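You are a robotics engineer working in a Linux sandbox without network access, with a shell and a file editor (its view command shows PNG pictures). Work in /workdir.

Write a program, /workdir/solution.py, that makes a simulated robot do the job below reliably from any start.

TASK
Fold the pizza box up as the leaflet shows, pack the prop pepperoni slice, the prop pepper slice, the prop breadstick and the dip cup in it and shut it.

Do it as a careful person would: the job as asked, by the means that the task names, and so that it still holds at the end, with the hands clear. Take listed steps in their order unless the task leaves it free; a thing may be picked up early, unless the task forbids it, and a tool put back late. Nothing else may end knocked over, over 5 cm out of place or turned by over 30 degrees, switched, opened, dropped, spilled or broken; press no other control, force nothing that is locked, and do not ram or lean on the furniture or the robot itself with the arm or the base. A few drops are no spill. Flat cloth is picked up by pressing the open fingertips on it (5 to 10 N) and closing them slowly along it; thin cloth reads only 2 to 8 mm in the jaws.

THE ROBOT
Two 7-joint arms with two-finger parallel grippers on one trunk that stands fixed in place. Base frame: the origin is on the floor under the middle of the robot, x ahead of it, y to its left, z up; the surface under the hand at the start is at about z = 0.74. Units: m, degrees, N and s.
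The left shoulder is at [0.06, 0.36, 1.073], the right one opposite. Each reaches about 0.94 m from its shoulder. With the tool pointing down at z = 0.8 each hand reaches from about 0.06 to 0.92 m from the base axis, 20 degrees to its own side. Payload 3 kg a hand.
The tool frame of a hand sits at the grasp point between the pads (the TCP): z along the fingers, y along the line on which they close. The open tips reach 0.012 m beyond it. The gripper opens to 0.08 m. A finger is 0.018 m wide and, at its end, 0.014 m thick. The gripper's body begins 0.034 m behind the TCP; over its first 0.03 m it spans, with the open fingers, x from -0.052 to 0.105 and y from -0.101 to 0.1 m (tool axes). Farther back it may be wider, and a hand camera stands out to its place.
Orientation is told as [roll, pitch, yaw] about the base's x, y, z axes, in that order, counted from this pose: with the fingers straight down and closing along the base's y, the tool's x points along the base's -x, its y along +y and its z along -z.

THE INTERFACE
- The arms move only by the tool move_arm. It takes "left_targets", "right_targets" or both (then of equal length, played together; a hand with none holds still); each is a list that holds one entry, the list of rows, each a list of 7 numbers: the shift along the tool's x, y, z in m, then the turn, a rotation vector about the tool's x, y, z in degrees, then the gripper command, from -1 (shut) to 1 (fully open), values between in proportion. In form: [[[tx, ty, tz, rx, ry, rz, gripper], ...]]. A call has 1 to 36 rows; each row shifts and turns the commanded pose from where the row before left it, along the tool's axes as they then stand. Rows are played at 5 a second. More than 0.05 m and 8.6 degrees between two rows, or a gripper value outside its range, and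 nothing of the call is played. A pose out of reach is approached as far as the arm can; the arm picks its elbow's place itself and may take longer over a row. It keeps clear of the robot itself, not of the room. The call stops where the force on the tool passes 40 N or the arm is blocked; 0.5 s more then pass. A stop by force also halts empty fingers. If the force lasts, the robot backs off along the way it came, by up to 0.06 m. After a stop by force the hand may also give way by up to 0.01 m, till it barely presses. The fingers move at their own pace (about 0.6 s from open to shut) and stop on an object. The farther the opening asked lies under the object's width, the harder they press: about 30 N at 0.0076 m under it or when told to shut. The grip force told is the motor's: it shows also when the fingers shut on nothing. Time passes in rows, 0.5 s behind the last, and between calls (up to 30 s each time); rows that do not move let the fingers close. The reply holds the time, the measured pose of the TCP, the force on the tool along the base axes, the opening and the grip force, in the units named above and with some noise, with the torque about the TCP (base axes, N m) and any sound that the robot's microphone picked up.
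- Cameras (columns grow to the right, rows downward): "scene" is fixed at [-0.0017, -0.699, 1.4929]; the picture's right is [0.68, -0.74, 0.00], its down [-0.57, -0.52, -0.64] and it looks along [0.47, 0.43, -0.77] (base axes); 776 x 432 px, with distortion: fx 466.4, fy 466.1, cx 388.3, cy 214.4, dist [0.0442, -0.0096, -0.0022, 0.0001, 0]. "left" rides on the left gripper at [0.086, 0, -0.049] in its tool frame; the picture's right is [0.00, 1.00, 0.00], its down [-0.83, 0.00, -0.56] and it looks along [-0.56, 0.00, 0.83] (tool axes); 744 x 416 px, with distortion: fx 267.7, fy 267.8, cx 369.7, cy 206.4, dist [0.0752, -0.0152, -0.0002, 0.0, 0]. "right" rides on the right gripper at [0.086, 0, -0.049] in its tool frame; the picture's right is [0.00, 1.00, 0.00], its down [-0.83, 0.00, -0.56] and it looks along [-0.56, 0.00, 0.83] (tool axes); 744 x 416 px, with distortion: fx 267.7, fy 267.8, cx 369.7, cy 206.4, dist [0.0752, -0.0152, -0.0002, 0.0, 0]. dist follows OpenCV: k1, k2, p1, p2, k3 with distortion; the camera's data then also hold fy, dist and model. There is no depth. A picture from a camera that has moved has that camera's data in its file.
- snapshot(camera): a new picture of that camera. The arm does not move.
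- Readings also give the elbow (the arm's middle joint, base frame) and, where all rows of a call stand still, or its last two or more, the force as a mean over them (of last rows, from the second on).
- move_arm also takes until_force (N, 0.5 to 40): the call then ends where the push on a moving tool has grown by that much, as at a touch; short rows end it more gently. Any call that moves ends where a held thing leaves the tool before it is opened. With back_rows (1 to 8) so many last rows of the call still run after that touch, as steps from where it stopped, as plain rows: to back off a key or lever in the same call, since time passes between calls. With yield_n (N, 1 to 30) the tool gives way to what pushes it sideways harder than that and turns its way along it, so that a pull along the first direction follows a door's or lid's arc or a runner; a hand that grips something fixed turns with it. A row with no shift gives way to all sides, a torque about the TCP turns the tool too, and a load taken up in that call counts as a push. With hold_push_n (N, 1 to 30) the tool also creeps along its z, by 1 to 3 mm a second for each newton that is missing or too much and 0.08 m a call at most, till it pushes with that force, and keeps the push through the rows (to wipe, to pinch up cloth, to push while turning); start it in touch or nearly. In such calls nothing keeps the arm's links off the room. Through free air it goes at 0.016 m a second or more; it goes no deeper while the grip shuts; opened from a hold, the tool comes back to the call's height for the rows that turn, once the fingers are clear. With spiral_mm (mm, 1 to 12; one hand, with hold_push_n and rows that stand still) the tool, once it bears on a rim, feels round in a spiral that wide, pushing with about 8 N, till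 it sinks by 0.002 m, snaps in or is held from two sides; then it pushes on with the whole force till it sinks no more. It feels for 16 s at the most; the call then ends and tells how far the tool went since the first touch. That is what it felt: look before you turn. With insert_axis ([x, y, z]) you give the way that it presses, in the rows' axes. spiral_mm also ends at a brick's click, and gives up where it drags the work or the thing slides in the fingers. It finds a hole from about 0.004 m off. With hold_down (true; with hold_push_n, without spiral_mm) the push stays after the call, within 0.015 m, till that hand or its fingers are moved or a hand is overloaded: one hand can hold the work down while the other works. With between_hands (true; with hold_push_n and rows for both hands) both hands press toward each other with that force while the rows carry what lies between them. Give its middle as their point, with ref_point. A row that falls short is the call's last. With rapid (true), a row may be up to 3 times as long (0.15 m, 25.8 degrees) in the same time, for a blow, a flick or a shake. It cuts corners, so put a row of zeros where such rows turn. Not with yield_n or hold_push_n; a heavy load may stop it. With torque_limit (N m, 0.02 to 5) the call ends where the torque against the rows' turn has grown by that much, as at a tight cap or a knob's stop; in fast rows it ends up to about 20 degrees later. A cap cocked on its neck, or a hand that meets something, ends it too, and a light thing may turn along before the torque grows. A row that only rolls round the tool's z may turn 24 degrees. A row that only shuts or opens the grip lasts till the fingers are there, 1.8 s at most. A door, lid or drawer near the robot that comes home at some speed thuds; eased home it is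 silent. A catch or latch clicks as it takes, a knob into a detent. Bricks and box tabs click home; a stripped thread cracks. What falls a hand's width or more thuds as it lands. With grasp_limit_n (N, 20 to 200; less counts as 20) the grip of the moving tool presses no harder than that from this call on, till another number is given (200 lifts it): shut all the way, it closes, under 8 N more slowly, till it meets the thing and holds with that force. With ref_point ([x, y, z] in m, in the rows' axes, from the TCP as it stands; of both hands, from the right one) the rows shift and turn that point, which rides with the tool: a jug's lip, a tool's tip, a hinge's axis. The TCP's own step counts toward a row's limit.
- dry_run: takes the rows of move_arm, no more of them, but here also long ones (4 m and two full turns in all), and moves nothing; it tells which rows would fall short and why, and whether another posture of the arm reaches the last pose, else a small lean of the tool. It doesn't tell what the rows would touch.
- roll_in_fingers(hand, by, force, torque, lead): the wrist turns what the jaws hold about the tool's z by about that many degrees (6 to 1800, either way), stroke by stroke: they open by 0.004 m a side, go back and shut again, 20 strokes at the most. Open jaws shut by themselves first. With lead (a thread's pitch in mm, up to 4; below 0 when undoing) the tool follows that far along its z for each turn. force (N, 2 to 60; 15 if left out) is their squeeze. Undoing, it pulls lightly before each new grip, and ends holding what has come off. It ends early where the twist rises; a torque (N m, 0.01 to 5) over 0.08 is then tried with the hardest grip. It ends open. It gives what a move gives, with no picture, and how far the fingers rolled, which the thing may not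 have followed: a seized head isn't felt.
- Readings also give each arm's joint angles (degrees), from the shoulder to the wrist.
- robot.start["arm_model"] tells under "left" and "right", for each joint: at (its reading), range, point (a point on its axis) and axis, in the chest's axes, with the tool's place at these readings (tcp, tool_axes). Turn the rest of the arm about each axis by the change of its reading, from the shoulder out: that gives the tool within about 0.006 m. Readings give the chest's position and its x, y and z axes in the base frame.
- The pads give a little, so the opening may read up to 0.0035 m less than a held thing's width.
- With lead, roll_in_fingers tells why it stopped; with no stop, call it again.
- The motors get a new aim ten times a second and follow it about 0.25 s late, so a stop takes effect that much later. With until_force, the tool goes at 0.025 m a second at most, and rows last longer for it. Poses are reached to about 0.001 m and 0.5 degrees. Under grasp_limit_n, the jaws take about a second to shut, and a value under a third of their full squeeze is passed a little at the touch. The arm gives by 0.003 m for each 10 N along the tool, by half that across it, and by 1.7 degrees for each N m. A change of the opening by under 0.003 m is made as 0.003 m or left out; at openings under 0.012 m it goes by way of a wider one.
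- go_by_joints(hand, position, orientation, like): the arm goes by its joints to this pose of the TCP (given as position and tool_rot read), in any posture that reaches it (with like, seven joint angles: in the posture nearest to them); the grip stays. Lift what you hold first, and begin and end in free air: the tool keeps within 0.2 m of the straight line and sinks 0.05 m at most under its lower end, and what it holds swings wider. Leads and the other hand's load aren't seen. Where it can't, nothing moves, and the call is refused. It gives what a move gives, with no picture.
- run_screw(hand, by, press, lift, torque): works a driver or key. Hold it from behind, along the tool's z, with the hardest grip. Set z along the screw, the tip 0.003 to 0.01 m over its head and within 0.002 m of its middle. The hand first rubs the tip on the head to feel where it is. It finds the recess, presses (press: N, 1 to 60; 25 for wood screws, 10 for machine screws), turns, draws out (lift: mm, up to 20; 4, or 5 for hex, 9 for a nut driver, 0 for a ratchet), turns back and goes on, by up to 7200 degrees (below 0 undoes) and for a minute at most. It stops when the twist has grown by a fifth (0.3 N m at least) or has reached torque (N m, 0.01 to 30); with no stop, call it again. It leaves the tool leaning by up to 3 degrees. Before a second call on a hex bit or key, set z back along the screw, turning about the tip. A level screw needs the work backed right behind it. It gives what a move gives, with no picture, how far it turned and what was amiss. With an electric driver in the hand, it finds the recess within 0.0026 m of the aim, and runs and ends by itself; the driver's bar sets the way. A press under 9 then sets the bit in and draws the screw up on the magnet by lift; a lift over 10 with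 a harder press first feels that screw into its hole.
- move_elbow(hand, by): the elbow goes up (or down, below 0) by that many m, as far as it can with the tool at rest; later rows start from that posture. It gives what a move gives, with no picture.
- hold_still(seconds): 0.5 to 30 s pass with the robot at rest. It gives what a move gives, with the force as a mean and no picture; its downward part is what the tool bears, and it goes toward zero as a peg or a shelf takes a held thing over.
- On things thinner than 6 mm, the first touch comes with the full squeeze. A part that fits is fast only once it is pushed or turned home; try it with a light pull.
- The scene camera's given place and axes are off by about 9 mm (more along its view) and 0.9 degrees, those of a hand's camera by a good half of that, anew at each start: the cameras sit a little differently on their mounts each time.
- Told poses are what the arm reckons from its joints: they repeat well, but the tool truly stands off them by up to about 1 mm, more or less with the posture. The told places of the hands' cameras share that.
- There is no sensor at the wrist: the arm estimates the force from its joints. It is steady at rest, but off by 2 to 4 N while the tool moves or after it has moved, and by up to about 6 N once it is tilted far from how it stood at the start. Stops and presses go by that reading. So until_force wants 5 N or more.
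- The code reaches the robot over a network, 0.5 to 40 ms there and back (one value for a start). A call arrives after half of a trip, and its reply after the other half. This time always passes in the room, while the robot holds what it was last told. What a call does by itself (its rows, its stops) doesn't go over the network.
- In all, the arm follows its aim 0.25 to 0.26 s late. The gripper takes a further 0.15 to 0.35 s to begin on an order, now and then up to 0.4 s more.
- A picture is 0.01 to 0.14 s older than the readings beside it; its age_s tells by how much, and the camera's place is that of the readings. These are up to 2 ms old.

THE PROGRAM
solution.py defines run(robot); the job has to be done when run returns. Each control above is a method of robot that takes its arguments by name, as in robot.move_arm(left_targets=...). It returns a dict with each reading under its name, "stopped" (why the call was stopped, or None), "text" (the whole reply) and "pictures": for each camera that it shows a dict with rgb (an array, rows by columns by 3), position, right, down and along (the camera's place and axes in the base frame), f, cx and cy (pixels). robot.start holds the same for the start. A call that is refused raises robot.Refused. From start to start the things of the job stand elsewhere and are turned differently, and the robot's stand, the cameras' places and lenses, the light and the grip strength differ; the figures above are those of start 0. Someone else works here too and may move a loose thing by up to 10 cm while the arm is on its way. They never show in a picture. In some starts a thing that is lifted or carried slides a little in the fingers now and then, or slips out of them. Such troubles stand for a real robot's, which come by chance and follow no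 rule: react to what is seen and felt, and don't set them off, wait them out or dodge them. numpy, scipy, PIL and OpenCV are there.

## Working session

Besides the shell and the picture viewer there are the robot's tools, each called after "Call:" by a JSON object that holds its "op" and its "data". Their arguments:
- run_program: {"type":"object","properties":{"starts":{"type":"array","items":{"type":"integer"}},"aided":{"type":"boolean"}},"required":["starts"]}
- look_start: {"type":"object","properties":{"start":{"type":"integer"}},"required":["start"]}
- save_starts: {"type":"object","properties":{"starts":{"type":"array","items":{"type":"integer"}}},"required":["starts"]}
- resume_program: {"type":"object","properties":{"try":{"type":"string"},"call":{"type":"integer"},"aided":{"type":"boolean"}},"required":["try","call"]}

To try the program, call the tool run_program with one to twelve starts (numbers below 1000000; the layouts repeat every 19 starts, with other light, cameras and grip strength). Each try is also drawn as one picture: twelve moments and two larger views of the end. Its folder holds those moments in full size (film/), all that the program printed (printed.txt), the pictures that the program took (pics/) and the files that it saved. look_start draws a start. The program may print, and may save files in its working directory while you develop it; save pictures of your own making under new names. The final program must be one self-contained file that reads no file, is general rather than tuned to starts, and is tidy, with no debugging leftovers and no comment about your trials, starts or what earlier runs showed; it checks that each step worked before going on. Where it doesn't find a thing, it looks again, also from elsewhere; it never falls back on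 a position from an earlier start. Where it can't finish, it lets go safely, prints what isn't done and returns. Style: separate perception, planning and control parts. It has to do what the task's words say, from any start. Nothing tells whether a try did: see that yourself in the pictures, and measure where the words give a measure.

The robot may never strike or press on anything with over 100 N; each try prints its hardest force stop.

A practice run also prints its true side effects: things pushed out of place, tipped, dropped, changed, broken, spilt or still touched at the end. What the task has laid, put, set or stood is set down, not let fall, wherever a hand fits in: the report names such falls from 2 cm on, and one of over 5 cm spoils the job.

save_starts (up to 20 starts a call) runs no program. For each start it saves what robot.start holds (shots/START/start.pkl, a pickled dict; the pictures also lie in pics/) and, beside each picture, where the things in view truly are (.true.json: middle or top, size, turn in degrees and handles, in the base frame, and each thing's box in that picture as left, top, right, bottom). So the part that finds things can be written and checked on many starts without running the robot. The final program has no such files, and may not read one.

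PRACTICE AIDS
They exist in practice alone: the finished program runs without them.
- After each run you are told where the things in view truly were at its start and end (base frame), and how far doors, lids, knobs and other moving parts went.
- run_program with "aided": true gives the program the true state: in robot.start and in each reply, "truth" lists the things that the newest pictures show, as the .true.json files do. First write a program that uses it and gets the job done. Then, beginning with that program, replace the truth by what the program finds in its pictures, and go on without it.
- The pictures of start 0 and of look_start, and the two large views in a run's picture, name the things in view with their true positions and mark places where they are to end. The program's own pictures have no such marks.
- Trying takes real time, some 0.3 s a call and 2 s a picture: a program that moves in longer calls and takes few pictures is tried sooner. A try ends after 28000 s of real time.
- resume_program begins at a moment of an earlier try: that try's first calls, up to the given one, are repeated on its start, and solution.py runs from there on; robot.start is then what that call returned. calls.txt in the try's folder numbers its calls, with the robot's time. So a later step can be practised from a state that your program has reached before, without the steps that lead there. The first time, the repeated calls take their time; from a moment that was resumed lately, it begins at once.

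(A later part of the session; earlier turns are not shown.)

```bash
cd /workdir && cat dev/hook.py dev/build.py dev/f.sh dev/p_data.py dev/ov.py; ls runs | tail -5; ls runs/080
```

```text
# ---- development hook ----
import pickle, time, traceback, os
np.set_printoptions(precision=1, suppress=True, linewidth=200)
TN={'left side':'far wall','right side':'near wall','left front ear':'far front ear','right front ear':'near front ear','left back ear':'far back ear','right back ear':'near back ear','front wall':'front wall','wall top':'wall top','inner wall':'inner wall','back wall':'back wall','lid':'lid','left lid wing':'far wing','right lid wing':'near wing','lid flap':'flap'}
AB=dict(zip(TN.values(),'FS NS FFE NFE FBE NBE Fr Top In Bk Lid FW NW Fl'.split()))
TP={'far wall':(91.5,0),'near wall':(-91.5,0),'front wall':(0,96.5),'back wall':(0,-96.5),'lid':(0,-147.5),'wall top':(0,147.7),'inner wall':(0,154.4),'flap':(0,-330),'far wing':(86.9,-239.5),'near wing':(-86.9,-239.5),
 'far back ear':(117.7,-93.2),'near back ear':(-117.7,-93.2),'far front ear':(117.7,93.2),'near front ear':(-117.7,93.2)}
class Spy:
    def __init__(s,r,n0=0):
        s.r=r; s.start=r.start; s.Refused=r.Refused; s.n=n0; s.th={}; s.ang=dict.fromkeys(CREASES,0.); s.log=[]; s.w={}; s.trace=[]; s.clock=0; s.told={}; s.aided='truth' in r.start
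    def __getattr__(s,name):
        f=getattr(s.r,name)
        def g(**kw):
            o=f(**kw); s.n+=1
            if name=='snapshot':
                for t in o.get('truth',[]):
                    s.th[t['name']]=t
                    if t['name'][10:] in TN and 'now' in t: s.ang[TN[t['name'][10:]]]=t['now']
                s.log.append((s.n,kw['camera'],o.get('truth'),dict(s.w)))
            else:
                s.clock=o.get('clock',s.clock); s.w={k:v for k,v in o.items() if k.startswith(('left_','right_'))}
                fr=[x for x in traceback.extract_stack()[:-1] if x.name not in ('touch','move','move_both','grip','wait','<module>')][-1]
                n=s.n; ch=''
                if s.aided and FULL:
                    for t in s.r.dry_run(left_targets=[[[0.]*7]]).get('truth',[]):
                        k=TN.get(t['name'][10:])
                        if k and 'now' in t:
                            s.ang[k]=t['now']
                            if abs(t['now']-s.told.get(k,0))>1.5: s.told[k]=t['now']; ch+=f" {AB[k]}={t['now']:.0f}"
                        elif 'centre' in t and (t['name']=='pizza box' or not t['name'].startswith(('pizza','leaf'))):
                            c=np.array([*(np.array(t['centre'])*1000-TABLE_ORIGIN),t.get('yaw',0)]); k=t['name'].replace('prop ','')[:9]
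                            if np.abs(wrap(c-s.told.get(k,0*c))).max()>1.5: s.told[k]=c; ch+=f" {k}{np.int32(np.round(c))}"
                    s.n+=1
                s.trace.append(f"{n} {fr.name}:{fr.lineno} t={s.clock:.0f} "+' '.join(f"{h[0]} {np.array(o[h+'_position'])*1000-TABLE_ORIGIN} F{np.array(o[h+'_force'])} w{o[h+'_gripper_width']*1000:.1f}" for h in HANDS)+' J'+' '.join(str(np.int32(np.round(o[h+'_joint angles']))).replace('  ',' ').replace('  ',' ') for h in HANDS)+ch+' '+' | '.join(l for l in o['text'].split('\n') if l.strip() and not l.startswith(('left_','right_','clock','chest','right joints','left joints','stops so far')))[:200])
            return o
        return g
    def true_box(s):
        b0=Box(0,0,0,s.ang); fr=b0.frames(); a=[];b=[]
        for n,t in s.th.items():
            k=TN.get(n[10:])
            if n=='pizza box': a.append((0,0)); b.append(t['centre'][:2])
            elif k and 'pivot' in t: R,o=fr[PANELS[k].parent]; a.append((R@[*TP[k],1.4]+o)[:2]); b.append(t['pivot'][:2])
        if len(a)<3: return None
        a=np.array(a,float); b=np.array(b)*1000; a0=a-a.mean(0); b0=b-b.mean(0)
        y=np.degrees(np.arctan2((a0[:,0]*b0[:,1]-a0[:,1]*b0[:,0]).sum(),(a0*b0).sum()))
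        return Box(*(b.mean(0)-turn(Z,y)[:2,:2]@a.mean(0)),y,s.ang)
def note(line): open('looks.txt','a').write(line+'\n')
def run(robot):
    st=pickle.load(open(RESUME,'rb')) if RESUME else None
    spy=Spy(robot,st['n'] if st else 0); t0=time.time()
    if st: spy.start=spy.hold_still(seconds=0.5); spy.ang=st['ang']
    job=Job(spy); cur=[0]; shown={}; shares=[]
    if st:
        job.arms.mounts[:]=st['mounts']; job.box=Box(*st['pose'],st['angles']); job.table=Table.__new__(Table); job.table.__dict__.update(st['table']); job.table.grid=Grid((550,-100),800,4.0)
        job.hands.table=job.table; job.places=working_places(job.table); job.props={k:Prop(*p) for k,p in st['props'].items()}; job.packed={k:Prop(*p) for k,p in st['packed'].items()}; job.arms.clicks=st['clicks']
        shown.update(job.box.angles)
    def save():
        tb={k:(np.float16(v) if k.startswith('from') else v) for k,v in job.table.__dict__.items() if k!='grid'}
        if not os.path.exists('table.pkl'): pickle.dump(tb,open('table.pkl','wb'))
        pickle.dump(dict(n=spy.n,ang=spy.ang,mounts=job.arms.mounts,pose=job.box.pose,angles=job.box.angles,props={k:tuple(p) for k,p in job.props.items()},packed={k:tuple(p) for k,p in job.packed.items()},clicks=job.arms.clicks,step=cur[0]),open(f'state_{spy.n}.pkl','wb'))
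    def report(tag):
        tb=spy.true_box(); b=job.box
        ch=[c for c in CREASES if abs(b.angles[c]-shown.get(c,0))>8 or (tb and abs(b.angles[c]-tb.angles[c])>12)]; shown.update({c:b.angles[c] for c in ch})
        line=f"#{spy.n} t{spy.clock:.0f} {tag} q{shares[-1] if shares else 0:.2f} {b.pose}"+(f" err{b.pose-tb.pose} " if tb else ' ')+' '.join(f"{AB[c]}={b.angles[c]:.0f}"+(f"/{tb.angles[c]:.0f}" if tb else '') for c in ch)
        note(line)
        save()
    look,est=job.look,job.estimate
    def estimate(*a):
        r=est(*a); shares.append(r[1]); return r
    def look2(*c,**k):
        spy.th={}; look(*c,**k); report('')
    job.look,job.estimate=look2,estimate
    park=job.park
    def park2(kind,prop,grasp):
        park(kind,prop,grasp); note(f'  park {kind[:9]} {prop.pose}->{job.props[kind].pose[:2]}'+('' if grasp.upright else f' {grasp.hand} lean w{grasp.width}'))
    job.park=park2
    bo=job.hands.back_off
    def bo2():
        note('   SETBACK '+spy.trace[-1][:400]); bo()
    job.hands.back_off=bo2
    ach=job.achieve
    job.achieve=lambda what,is_done,action,creases=(),tries=4: ach(what,is_done,action,creases,min(tries,TRIES) if creases else tries)
    PATCH(job,spy)
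    steps=job.steps()
    try:
        for i,(name,step) in enumerate(steps):
            if st and i<st['step']: continue
            cur[0]=i; step(); cur[0]=i+1
            if i<2: report(name[:4]+f' mounts {job.arms.mounts.ravel()}'*(i==1)+f' places {job.places[0][0]}'*(i==0))
            else: save()
            if i==STOP: break
        else: print('ALL DONE')
    except (Setback,Unfinished) as e:
        print('STOPPED',name,':',e); job.hands.back_off()
    except SystemExit: pass
    except Exception: print(traceback.format_exc()[-1200:])
    print(f'clicks {job.arms.clicks} cpu {time.process_time():.0f} real {time.time()-t0:.0f}s')
    open('trace.txt','w').write('\n'.join(spy.trace)); pickle.dump(spy.log,open('truth.pkl','wb'))
def PATCH(job,spy): pass
#!/usr/bin/env python
"""build.py final | build.py dev [stop=N] [resume=RUN:N] [patch=file]"""
import sys,glob,pickle,zlib,base64,os
src=''.join(open(f).read() for f in sorted(glob.glob('/workdir/src/*.py')))
if sys.argv[1]=='dev':
    o=dict(a.split('=') for a in sys.argv[2:])
    hook=open('/workdir/dev/hook.py').read(); res='None'
    if 'resume' in o:
        r,*k,n=o['resume'].split(':'); d=glob.glob(f'/workdir/runs/{r}_start{k[0] if k else "*"}')[0]
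        st=pickle.load(open(f'{d}/state_{n}.pkl','rb')); st['table']=pickle.load(open(f'{d}/table.pkl','rb'))
        res=repr(base64.b64encode(zlib.compress(pickle.dumps(st))).decode()); print(os.path.basename(d),n,'step',st['step'])
    hook=hook.replace("pickle.load(open(RESUME,'rb'))","pickle.loads(__import__('zlib').decompress(__import__('base64').b64decode(RESUME)))")
    src+=hook+f"STOP={o.get('stop',99)}\nTRIES={o.get('tries',99)}\nFULL={o.get('full',1)}\n"+(open('/workdir/dev/'+o['patch']).read() if 'patch' in o else '')+f"\nRESUME={res}\n"
compile(src,'solution.py','exec'); open('/workdir/solution.py','w').write(src); print(src.count('\n'),'lines')
# f START A B [RUN]
f(){ awk -v a=$2 -v b=$3 '$1>=a && $1<=b' /workdir/runs/${4:-080}_start$1/trace.txt | sed 's/ J\[[^]]*\] \[[^]]*\]//; s/ r \[[^]]*\] F\(\[[^]]*\]\) w[0-9.]*/ R\1/; s/ t=[0-9]* / /; s/  */ /g; s/pizza box/box/' | cut -c1-150; }
g(){ awk -v a=$2 -v b=$3 '$1>=a && $1<=b' /workdir/runs/${4:-080}_start$1/trace.txt | sed 's/ J\[[^]]*\] \[[^]]*\]//; s/ l \[[^]]*\] F\(\[[^]]*\]\) w[0-9.]*/ L\1/; s/ t=[0-9]* / /; s/  */ /g; s/pizza box/box/' | cut -c1-150; }
def PATCH(job,spy):
    global filled_share
    fs=filled_share
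    def fs2(v,p):
        r=fs(v,p); note(f'  filled #{spy.n} {p.kind[:9]} {r:.2f}'); return r
    filled_share=fs2
    sd=job.hands.set_down; ca=job.hands.carry
    def ca2(grasp,path):
        ca(grasp,path); job.arms.view(grasp.hand)
    job.hands.carry=ca2
    def sd2(hand,pose,opening):
        sd(hand,pose,opening); job.arms.view(hand)
    job.hands.set_down=sd2
"""ov.py RUN STATE pic... : load views, helper for overlays"""
import sys,glob,json,pickle,cv2,numpy as np
G={}
exec(''.join(open(f).read() for f in sorted(glob.glob('/workdir/src/*.py'))),G); globals().update({k:v for k,v in G.items() if not k.startswith('__')})
np.set_printoptions(precision=1,suppress=True,linewidth=200)
def rundir(r): return glob.glob(f'/workdir/runs/{r.split(":")[0]}_start{r.split(":")[1] if ":" in r else "*"}')[0]
def state(r,n):
    st=pickle.load(open(f'{rundir(r)}/state_{n}.pkl','rb')); st['box']=Box(*st['pose'],st['angles']); return st
def table(r):
    t=Table.__new__(Table); t.__dict__.update(pickle.load(open(f'{rundir(r)}/table.pkl','rb'))); t.grid=Grid((550,-100),800,4.0); return t
def load(r,n,mounts,opening=80):
    f=glob.glob(f'{rundir(r)}/pics/{int(n):03d}_*.png')[0]; hand=f.split('_')[-1][:-4]
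    j=json.load(open(f[:-4]+'.json')); j['rgb']=cv2.imread(f)[...,::-1].copy()
    cam=np.column_stack([j['right'],j['down'],j['along']]); loc=np.array([[0,1,0],[-0.8290,0,-0.5592],[-0.5592,0,0.8290]]).T
    axes=cam@loc.T; pos=np.array(j['position'])*1000-TABLE_ORIGIN-axes@[86,0,-49]
    v=View(hand,j,mounts[HANDS.index(hand)],finger_shapes(Pose(pos,axes,opening),6)); v.rgb=j['rgb']; return v
def overlay(v,box,scale=3,crop=None,reach=2.5):
    im=cv2.resize(v.rgb[...,::-1],None,fx=scale,fy=scale,interpolation=cv2.INTER_CUBIC)
    e=EDGES.visible(v,box)
    if e:
        off,found=measure_edges(v,e,reach)
        for p,f,o in zip(e.pixels,found,off): cv2.circle(im,tuple(np.int32((p+0.5)*scale)),1,(0,200,0) if f and abs(o)<1.3 else (0,0,255),-1)
        if crop is None:
            lo,hi=e.pixels.min(0)-12,e.pixels.max(0)+12; crop=(*np.maximum(lo,0),*hi)
    if crop is not None:
        a=np.int32(np.array(crop)*scale); im=im[a[1]:a[3],a[0]:a[2]]
    return im
def save(ims,f='/workdir/v/a.png',w=1500):
    h=max(i.shape[0] for i in ims); im=np.hstack([cv2.copyMakeBorder(i,0,h-i.shape[0],0,4,0) for i in ims])
    if im.shape[1]>w: im=cv2.resize(im,None,fx=w/im.shape[1],fy=w/im.shape[1],interpolation=cv2.INTER_AREA)
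    cv2.imwrite(f,im)
080_start5
080_start6
080_start7
080_start8
080_start9ls: cannot access 'runs/080': No such file or directory
```

```bash
cd /workdir && . dev/f.sh; for s in 0 9 14; do echo == $s; grep -n "roll_front\|click_front\|knead" runs/080_start$s/trace.txt | head -1 | cut -c1-30; cat runs/080_start$s/looks.txt | tail -12 | cut -c1-200; done
```

```text
== 0
298:684 roll_front:1371 t=646 
#582 t509  q0.84 [480.3 -69.6  -1.2] err[ 0.2  2.6 -0. ] FS=83/83
#629 t571  q0.85 [479.7 -70.   -1.2] err[-0.3  2.3  0. ] NFE=89/88 FFE=87/86
#676 t636  q0.92 [479.6 -69.7  -1.2] err[-0.2  2.4  0. ] NBE=89/90 FBE=88/89
   SETBACK 730 click_front:1398 t=680 l [482.3  21.9  66.7] F[0.3 1.6 2.2] w27.6 r [ 387.1 -124.9   34.9] F[ 0.1 -1.5  1.1] w2.4 J[ 61 27 -20 128 21 28 23] [ 40 18 -3 154 4 9 -55] In=80 Top=38 Fr=61 N
#751 t694  q0.86 [480.8 -70.5  -1.5] err[ 0.1  2.2 -0. ] Fr=53/52 Top=71/31 In=109/71
   SETBACK 805 click_front:1398 t=739 l [483.4  21.2  66. ] F[1.6 1.3 5.7] w28.0 r [ 388.  -125.6   35.1] F[-0.3 -2.3  0. ] w2.4 J[ 61 28 -21 127 21 28 23] [ 41 18 -4 153 7 9 -58] Top=41 Fr=61 FS=89 s
#826 t753  q0.85 [481.4 -70.   -1.5] err[0.  2.4 0. ] Top=70/32 In=108/72
   SETBACK 856 roll_front:1379 t=783 l [486.5   9.5  63.9] F[0.5 2.1 4.3] w30.4 r [ 387.8 -125.8   34.4] F[-1.6 -3.3  0.2] w2.8 J[ 60 29 -19 125 18 29 26] [ 43 18 -5 153 9 9 -59] stopped in row 2 (lef
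#877 t798  q0.83 [481.7 -81.7  -2. ] err[ 0.1  2.2 -0. ] Top=69/32 In=107/72
   SETBACK 907 roll_front:1379 t=826 l [486.9  -0.8  63.7] F[1.2 2.4 5.7] w30.4 r [ 388.8 -136.4   35.3] F[-0.1 -3.  -1.6] w2.8 J[ 63 30 -21 124 20 29 25] [ 43 18 -6 154 12 8 -63] Fr=87 stopped in row
#928 t841  q0.84 [483.1 -92.4  -2.3] err[ 0.1  2.2 -0. ] Top=67/32 In=105/72
   SETBACK 925 swing:1130 t=841 l [406.5  60.7 240.1] F[1.7 1.1 1.6] w79.6 r [ 393.9 -338.7  240.7] F[-1.2 -1.1  1.3] w80.0 J[ 44 -8 -3 142 0 46 39] [ 11 -31 -8 164 -5 48 10] 
== 9
204:467 roll_front:1371 t=462 
#365 t333  q0.93 [ 510.9 -105.1    1.4] err[-1.9  1.9 -0.2] FS=83/82
#412 t390  q0.88 [ 510.6 -105.     1.3] err[-2.   2.2 -0.1] NFE=91/88 FFE=88/86
#459 t452  q0.88 [ 510.6 -105.     1.4] err[-1.9  2.  -0.1] NBE=88/90 FBE=87/88
   SETBACK 513 click_front:1398 t=496 l [508.9 -13.2  66.6] F[-0.4 -0.4  1.2] w27.8 r [ 420.4 -164.8   33.8] F[ 1.8  2.2 -0.6] w2.9 J[ 62 33 -22 118 22 33 27] [ 27 18 1 152 -2 10 -62] pizza box[ 511 -
#534 t511  q0.85 [ 509.3 -105.     1.4] err[-2.   2.1 -0.1] Fr=54/52 Top=66/56 In=108/47
   SETBACK 564 roll_front:1379 t=541 l [509.3 -23.5  64.2] F[-0.1  1.   3.4] w30.6 r [ 420.9 -165.7   35. ] F[ 1.4 -1.8  0.7] w2.9 J[ 68 36 -27 116 26 35 25] [ 27 18 1 152 -3 10 -60] Top=57 In=53 Fr=8
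#585 t556  q0.86 [ 510.8 -112.1    0.5] err[-1.6  2.1 -0.1] In=108/47
   SETBACK 639 click_front:1398 t=602 l [510.4 -21.5  66.5] F[-0.4  0.4  3.1] w28.1 r [ 419.3 -170.5   34.4] F[1.  2.3 1.4] w2.7 J[ 59 33 -18 118 19 32 28] [ 28 18 0 153 0 9 -63] In=71 Top=50 Fr=56 FF
#660 t616  q0.85 [ 509.1 -111.8    0.6] err[-1.8  2.  -0.1] In=107/62
   SETBACK 690 roll_front:1379 t=645 l [508.9 -31.9  64.2] F[-0.4  2.3  4.1] w30.1 r [ 419.4 -170.9   35.4] F[-0.4 -2.8 -0.3] w2.9 J[ 67 36 -26 115 25 35 26] [ 27 18 0 153 -2 9 -61] Top=50 Fr=88 FFE=9
#711 t662  q0.84 [ 510.  -120.4   -0.2] err[-2.   2.1 -0.2] Top=56/50 In=107/57
   SETBACK 708 swing:1130 t=662 l [427.5  27.3 240.2] F[-0.4  0.5  0.8] w79.6 r [ 433.4 -371.6  240.1] F[-0.7  1.8 -0.9] w80.0 J[ 57 -2 -15 135 0 47 43] [ -2 -23 1 157 0 46 -3] 
== 14
223:515 roll_front:1371 t=502 
#460 t427  q0.92 [458.1 -57.    0.4] err[-0.8  0.4 -0.3] NFE=90/89 FFE=89/88
#507 t493  q0.93 [458.1 -56.8   0.5] err[-0.7  0.2 -0.2] NBE=89/90 FBE=86/88
   SETBACK 561 click_front:1398 t=536 l [458.3  36.2  64.3] F[1.7 2.6 3.4] w28.1 r [ 368.2 -116.3   33.7] F[-0.1 -2.6  2. ] w2.4 J[ 66 25 -24 133 24 25 23] [ 43 17 -3 155 6 8 -56] Top=59 Fr=47 NFE=88 
#582 t552  q0.84 [459.5 -57.8  -0.3] err[-0.6  0.4 -0.3] Fr=50/48 Top=66/56 In=108/60
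   SETBACK 612 roll_front:1379 t=581 l [464.1  25.   66.2] F[2.5 0.6 2.4] w33.8 r [ 367.1 -116.    34.5] F[-0.6 -0.8 -0.8] w2.4 J[ 65 26 -23 131 20 27 26] [ 45 17 -4 155 8 8 -57] In=48 Top=68 Fr=66 FF
#633 t597  q0.86 [459.1 -61.1  -1.2] err[-0.2  0.2 -0.3] In=108/49
   SETBACK 661 roll_front:1379 t=624 l [461.8  22.6  67.2] F[0.7 3.1 2.1] w34.3 r [ 366.7 -117.7   34.8] F[ 0.5 -2.2  0. ] w2.4 J[ 57 24 -15 133 38 21 7] [ 46 17 -5 155 12 8 -59] stopped in row 3 (lef
#682 t639  q0.85 [459.8 -78.2  -2.1] err[-0.8  0.2 -0.3] In=108/48
#701 t656  q0.85 [458.3 -60.5  -0.2] err[-0.6  0.4 -0.2] In=108/48
   SETBACK 731 roll_front:1379 t=682 l [459.8  19.   64.4] F[-0.2  0.3  5.1] w30.0 r [ 366.2 -117.7   35. ] F[-1.1 -5.8  5.1] w2.6 J[ 67 27 -24 130 21 27 26] [ 48 17 -7 155 14 8 -61] pizza box[459 -64
#752 t697  q0.85 [458.5 -73.4  -0.9] err[-0.2 -0.  -0.3] In=109/51
   SETBACK 749 swing:1130 t=697 l [378.5  79.6 240.2] F[1.4 0.8 1.1] w79.9 r [ 384.4 -318.8  241.2] F[1.6 0.2 0. ] w79.7 J[ 40 -14 1 148 0 45 41] [ 15 -33 -9 165 -7 48 12] 
```

```bash
cd /workdir && . dev/f.sh; a=$(grep "roll_front" runs/080_start9/trace.txt | head -1 | cut -d' ' -f1); f 9 $a $((a+100)); echo; a=$(grep "roll_front" runs/080_start5/trace.txt | head -1 | cut -d' ' -f1); f 5 $((a+10)) $((a+90))
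```

```text
467 roll_front:1371 l [504.2 144.1 162.7] F[0.3 0.7 0.2] w0.0 R[ 0.4 1. -0.2] box[ 511 -110 23 -178] Bk=11 
469 roll_front:1372 l [505.1 100.5 39. ] F[-0.3 1.6 1.1] w0.0 R[ 0. -0.4 0.8] 
471 roll_front:1373 l [505.2 100.3 39. ] F[-0.1 0. -0.6] w0.0 R[0.9 0.2 0.6] box[ 511 -107 5 -179] In=6 Top=7 Fr=14 Bk=2 
473 roll_front:1375 l [507.9 9.2 90.8] F[0.4 3.4 1.5] w0.0 R[ 0.8 -1.4 -1.8] box[ 512 -108 2 -179] Fr=84 
475 roll_front:1376 l [507.6 25.4 73.7] F[0.4 1.8 1.9] w44.4 R[ 2.1 -0.8 -1.4] Top=5 In=4 Fr=86 FFE=88 
477 roll_front:1379 l [508.2 8.5 71.5] F[1.3 5.7 1.5] w44.1 R[ 0.3 -3.8 -1.2] Top=12 In=10 Fr=91 NFE=91 FFE=92 
479 roll_front:1379 l [509.3 -0.1 69.8] F[1.5 6.9 0.9] w43.7 R[-1.8 -5.1 -1.4] box[ 512 -110 3 -180] Top=21 In=12 NFE=106 FFE=94 
481 roll_front:1379 l [509.7 -10.6 69.6] F[1.2 7.7 2. ] w43.7 R[-1.4 -6.2 -0.5] box[ 513 -112 3 179] Top=32 NFE=110 FFE=96 
483 roll_front:1379 l [509.4 -17.6 67.9] F[1.6 6.2 5.6] w40.5 R[-1.7 -5. -0.5] box[ 513 -112 1 179] Top=48 In=16 FFE=100 FS=80 
485 roll_front:1379 l [509.5 -22. 62.1] F[1.4 1. 8. ] w37.6 R[-0.3 -2.2 -2.7] Top=74 NFE=102 FFE=104 FS=86 
487 roll_front:1379 l [509.7 -25. 58. ] F[ 0.1 1.3 13.3] w34.3 R[ 1. -0.7 -3.2] box[ 513 -110 1 180] Top=86 In=24 NFE=98 FFE=100 FS=91 
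489 roll_front:1379 l [509.1 -23.1 46.3] F[ 0.1 -2. 8.8] w30.7 R[ 2.2 0.7 -2.2] Top=98 In=36 NFE=92 FFE=92 Bk=-0 
491 knead:1122 l [508.1 -23.6 36.5] F[ 0.2 -2.6 6.6] w30.7 R[ 1.5 1.4 -1.3] box[ 511 -107 2 -179] In=46 
493 knead:1122 l [508.2 -22.7 27.6] F[-0.4 -1.3 5.8] w27.4 R[ 0.8 1.5 -0.5] In=56 NFE=90 FFE=91 
495 knead:1122 l [507.8 -20.2 26.7] F[-1.9 -3.8 4.2] w24.8 R[ 2. 3.3 -1.6] In=60 
497 knead:1122 l [507.2 -19.5 27.3] F[-0.7 -3.1 0.6] w24.4 R[ 0.6 3.4 -0.6] 
499 knead:1122 l [507.2 -18.4 27.8] F[-0.7 -3.6 0.9] w23.2 R[0.7 2.5 0.1] box[ 511 -105 2 -178] In=64 Fr=89 Top=96 
501 knead:1122 l [508.1 -17.3 28.4] F[-1.8 -4.9 2.4] w21.7 R[ 1.5 5.5 -2.4] In=70 Top=92 FS=89 
503 roll_front:1383 l [507.8 -16.6 28.7] F[-1.5 -6.3 1.9] w21.3 R[ 1.3 5.6 -2.1] In=72 
505 roll_front:1384 l [507.9 -16.3 28.9] F[-1.7 -4.8 2.1] w19.8 R[ 2.2 3.8 -2.2] In=78 Top=86 
507 roll_front:1385 l [507.7 -14.5 31.4] F[-0.7 -3.3 0.8] w15.8 R[ 2.1 4.1 -0.7] In=93 Top=76 
509 let_go:1239 l [507.8 -12.7 30.6] F[-0.9 -2.8 0.6] w32.3 R[1.5 2.8 0.1] In=84 Top=78 
511 lift:1153 l [508.7 -12.2 72.5] F[ 0.8 -0.2 -0.7] w31.6 R[0.4 0.9 0.7] In=50 Top=59 Fr=66 FFE=87 FS=86 
513 click_front:1398 l [508.9 -13.2 66.6] F[-0.4 -0.4 1.2] w27.8 R[ 1.8 2.2 -0.6] box[ 511 -107 1 -178] Top=65 Fr=63 FS=89 stopped in row 2 (left hand
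515 let_go:1239 l [508.9 -13.2 66.9] F[-0.5 -0.5 1.2] w27.8 R[ 2.1 2.4 -1.3] 
517 draw_out:1245 l [508.9 -13.1 142.1] F[ 0.7 -0.8 -0.3] w27.8 R[ 2.2 2.4 -1.4] NS=84 In=47 Top=56 Fr=52 NFE=88 FS=83 
519 draw_out:1247 l [508.9 107.2 142.1] F[ 0.5 -2. 0.5] w27.8 R[ 1.7 0.1 -1.2] 
521 draw_out:1245 l [509.2 106.7 142. ] F[ 0.6 -1.1 1.1] w27.8 R[ 0.5 2.2 -0.4] 
523 draw_out:1247 l [509.3 106.5 142. ] F[ 0.6 -0.9 1.2] w27.8 R[-0.1 2.6 -2.1] 
525 go:1183 l [509.3 106.6 142.1] F[ 0.5 -0.9 1.2] w27.8 R[ 0.5 2.7 -1.4] 
527 go:1183 l [509.2 106.6 142.1] F[ 0.6 -0.7 1.6] w27.8 R[0.2 1. 0. ] 
529 go:1184 l [427.2 33.5 239.5] F[ 0.8 -0.9 0.3] w80.0 R[-0.3 1.4 -0.3] 
531 swing:1130 l [427.2 33.4 240.6] F[ 0.4 -0.4 0.6] w80.0 R[-0.6 1.4 -0.8] 
535 line_up:1199 l [502.5 144.8 161.5] F[ 0.3 -0.6 0.6] w0.0 R[0.3 2.3 0.2] 
537 hover:1213 l [502.6 144.6 161.4] F[ 0.4 -0.4 0.6] w0.0 R[0.5 1.2 0.4] 
540 take_wall:1275 l [502.6 144.6 161.4] F[ 0.3 -1. 0.7] w0.0 R[-1.8 -1. 0.5] NS=90 
542 roll_front:1371 l [502.5 144.6 161.4] F[ 0.1 -0.8 0.3] w0.0 R[0.5 2.3 1.6] box[ 511 -110 22 -178] Bk=11 
544 roll_front:1372 l [503.6 101.3 37.4] F[-0.2 0.3 0.2] w0.0 R[0.9 2.6 0.3] 
546 roll_front:1373 l [503.3 100.6 38.3] F[-0.1 0.4 0. ] w0.0 R[ 0.6 -1.1 1.5] box[ 512 -107 2 -179] Bk=-0 
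548 roll_front:1375 l [506.4 9.7 88.7] F[1.1 1. 1.3] w0.0 R[ 0.2 -0.2 2.1] 
550 roll_front:1376 l [505.1 24.9 73.3] F[0.4 0. 2. ] w45.0 R[ 1.1 -0.3 -0.4] 
552 roll_front:1379 l [506.1 8.1 69.9] F[-0.4 2.3 1. ] w45.0 R[-0.2 -0.8 1.3] Fr=59 
554 roll_front:1379 l [507.5 0.5 72.4] F[0.5 7.2 9. ] w44.4 R[ 1. -3. 1.2] box[ 512 -109 2 -179] Fr=67 
556 roll_front:1379 l [507.6 -10.9 75.6] F[-0.8 6.5 16.7] w43.0 R[ 0.9 -3.4 1.2] Top=53 Fr=81 FFE=89 
558 roll_front:1379 l [507.9 -16.8 72.2] F[-1.7 5.3 17.3] w40.0 R[ 0.9 -3.7 1.2] 
560 roll_front:1379 l [508.3 -19.5 67.6] F[-5.3 6. 23.1] w37.6 R[ 1.3 -3. 0.9] 
562 roll_front:1379 l [508.4 -24.2 63.4] F[-4.9 5.4 25.5] w36.0 R[ 1.4 -3.7 1.1] In=56 Fr=83 FS=85 
564 roll_front:1379 l [509.3 -23.5 64.2] F[-0.1 1. 3.4] w30.6 R[ 1.4 -1.8 0.7] Top=57 In=53 Fr=85 stopped in row 2 (left hand): the force on the tool 
566 let_go:1239 l [509.4 -23.7 64.2] F[-0.5 1.5 3.5] w30.4 R[ 1.9 -1.1 0.3] NS=85 

515 roll_front:1379 l [465.6 32.7 70.3] F[0.6 5.1 1.3] w44.4 R[-0.4 -4.6 3. ] Top=14 In=11 Fr=91 NFE=96 FFE=92 
517 roll_front:1379 l [465.2 23.7 68.7] F[ 2.2 5. -1.3] w44.2 R[-1.3 -5.1 4.8] box[468 -84 2 180] Top=25 NFE=106 FFE=95 
519 roll_front:1379 l [465.5 13.3 69.5] F[-0.1 4.6 1.8] w44.3 R[-0.7 -4.4 3. ] Top=35 NFE=110 
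521 roll_front:1379 l [465.1 6.4 67. ] F[1. 3.4 6.7] w41.3 R[-1.1 -4.1 3.2] Top=49 In=18 FFE=98 
523 roll_front:1379 l [464.8 2.2 61.2] F[-1. 2.7 6.9] w38.1 R[-0.4 -2.8 2.2] Top=73 NFE=98 FS=86 
525 roll_front:1379 l [465.2 -1. 55.4] F[1. 0.3 5.4] w35.1 R[-0.5 -1.9 2.6] Top=93 NFE=94 FFE=94 FS=90 
527 roll_front:1379 l [464.8 0.4 45.2] F[ 0.4 -4.1 7.8] w30.1 R[-0.3 -1.4 3.3] Top=97 In=36 
529 knead:1122 l [465. 0.7 35.9] F[-0.2 1.4 6.4] w30.4 R[-0.8 -0.2 3.7] box[467 -82 1 180] In=46 FFE=92 
531 knead:1122 l [465.2 2.5 29. ] F[0.8 0.3 5.6] w26.9 R[-2. -0.8 4.7] In=56 NFE=92 
533 knead:1122 l [464.9 4.2 27.6] F[ 0.4 -1.4 7. ] w23.9 R[-0.8 -0.5 3. ] In=61 NFE=90 FFE=90 
535 knead:1122 l [464.7 4.7 27.6] F[-0.6 -2.2 2.9] w23.8 R[-1. -0.5 3.2] 
537 knead:1122 l [464.4 6.7 28.1] F[-2.6 -2.3 2. ] w21.6 R[-0.3 0.9 2.7] In=68 Fr=89 Top=93 
539 knead:1122 l [464.8 8.5 29. ] F[-1.2 -1.2 4.6] w17.9 R[0.1 1.6 2.7] In=85 Top=81 
541 roll_front:1383 l [464.9 11.6 30. ] F[0. 1.6 8.5] w8.9 R[0.6 0.3 2. ] In=110 Top=70 
543 roll_front:1384 l [464.9 11.4 29.9] F[-0.4 1.2 8. ] w8.9 R[ 0.3 -0.7 3. ] 
545 roll_front:1385 l [464.4 11.8 29.9] F[ 1.6 -1.8 -0.4] w8.9 R[ 0. -0.2 2.5] 
547 let_go:1239 l [464.7 11.5 30. ] F[ 1.4 -1.3 -1.1] w31.9 R[-1.9 -0.8 4.6] In=108 
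549 lift:1153 l [464.7 11.5 71.8] F[ 1.1 0.1 -1.3] w31.9 R[-2. -1.1 4.2] 
551 click_front:1398 l [464.1 11.5 32.1] F[ 0.7 1.1 -0.8] w27.9 R[-2.2 -0.2 4.9] 
553 click_front:1401 l [465.2 12. 31. ] F[ 1. -0.3 0.4] w9.2 R[-1.2 0.1 3.5] 
555 click_front:1403 l [465.2 11.9 31. ] F[-0.5 1.5 7.3] w9.2 R[-0.3 0.2 2.8] 
557 click_front:1403 l [465.2 11.9 31. ] F[-2.9 3.7 14.8] w9.2 R[ 0. -0.3 3.1] 
559 click_front:1403 l [465.2 11.7 30.2] F[-5.1 5.4 21. ] w9.3 R[-0.2 -0.8 3.8] In=103 Top=77 
561 click_front:1403 l [465.7 11.6 29. ] F[-6.1 6.6 25.1] w9.3 R[ 1.4 -0.4 2.1] In=100 Top=80 heard: click, click
563 click_front:1404 l [465.7 11.7 28.9] F[0.1 0.8 2.2] w9.3 R[-0.7 -0.7 3.4] 
565 let_go:1239 l [465.4 11.8 27.8] F[0.4 0.6 0.1] w28.3 R[-0.9 0.2 2.4] 
567 click_front:1406 l [465.5 8.5 72. ] F[ 0.5 -1.7 -0.6] w0.0 R[-1.5 -2. 4.6] 
569 click_front:1408 l [465.5 7.3 66.3] F[-0.6 0.6 17.9] w0.0 R[-0.7 0.7 2.4] Top=86 In=93 Fr=90 
571 lift:1153 l [464.9 9.6 142.4] F[ 1.6 -0.3 1. ] w0.0 R[-2.5 -0.6 5.2] 
573 let_go:1239 l [464.8 9.4 142.2] F[ 1.5 -0.1 0.7] w0.0 R[-1.3 -0.8 0.4] 
575 lift:1153 l [465.1 9.5 142.1] F[ 1.3 -0.2 -1.1] w0.0 R[ 0.4 -2.5 -0.5] 
577 go:1183 l [464.8 9.2 142.2] F[ 0.7 0.3 -0.5] w0.0 R[ 0.2 -2.6 -0.4] 
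579 go:1183 l [463.8 59. 141.5] F[ 0.7 -1.4 -1. ] w0.0 R[ 0. 0.1 -0.5] 
581 go:1184 l [384. 58.8 239.7] F[ 1.1 -1. -0.7] w79.5 R[-0.7 -1.2 -1.1] 
583 swing:1130 l [384.1 57.7 240. ] F[ 1.1 -0.3 -1.2] w79.5 R[-1.2 -1.7 0.1] 
587 hover:1213 l [464.7 10.6 141.1] F[ 2. -1.2 0.8] w32.1 R[-1.8 -1.8 0.3] 
590 take_wall:1275 l [464.6 10.6 36.6] F[-1.1 -1.1 0.9] w9.2 R[-1.9 -2.1 0.2] 
592 drag:1282 l [494.2 187.9 37. ] F[-0.4 -0.5 -1. ] w9.2 R[-2.2 -2.2 0.2] box[ 495 95 2 -180] 
594 let_go:1239 l [494.3 187.8 37. ] F[-0.2 -0.5 -1. ] w32.2 R[-2. -2.4 0.1] 
```

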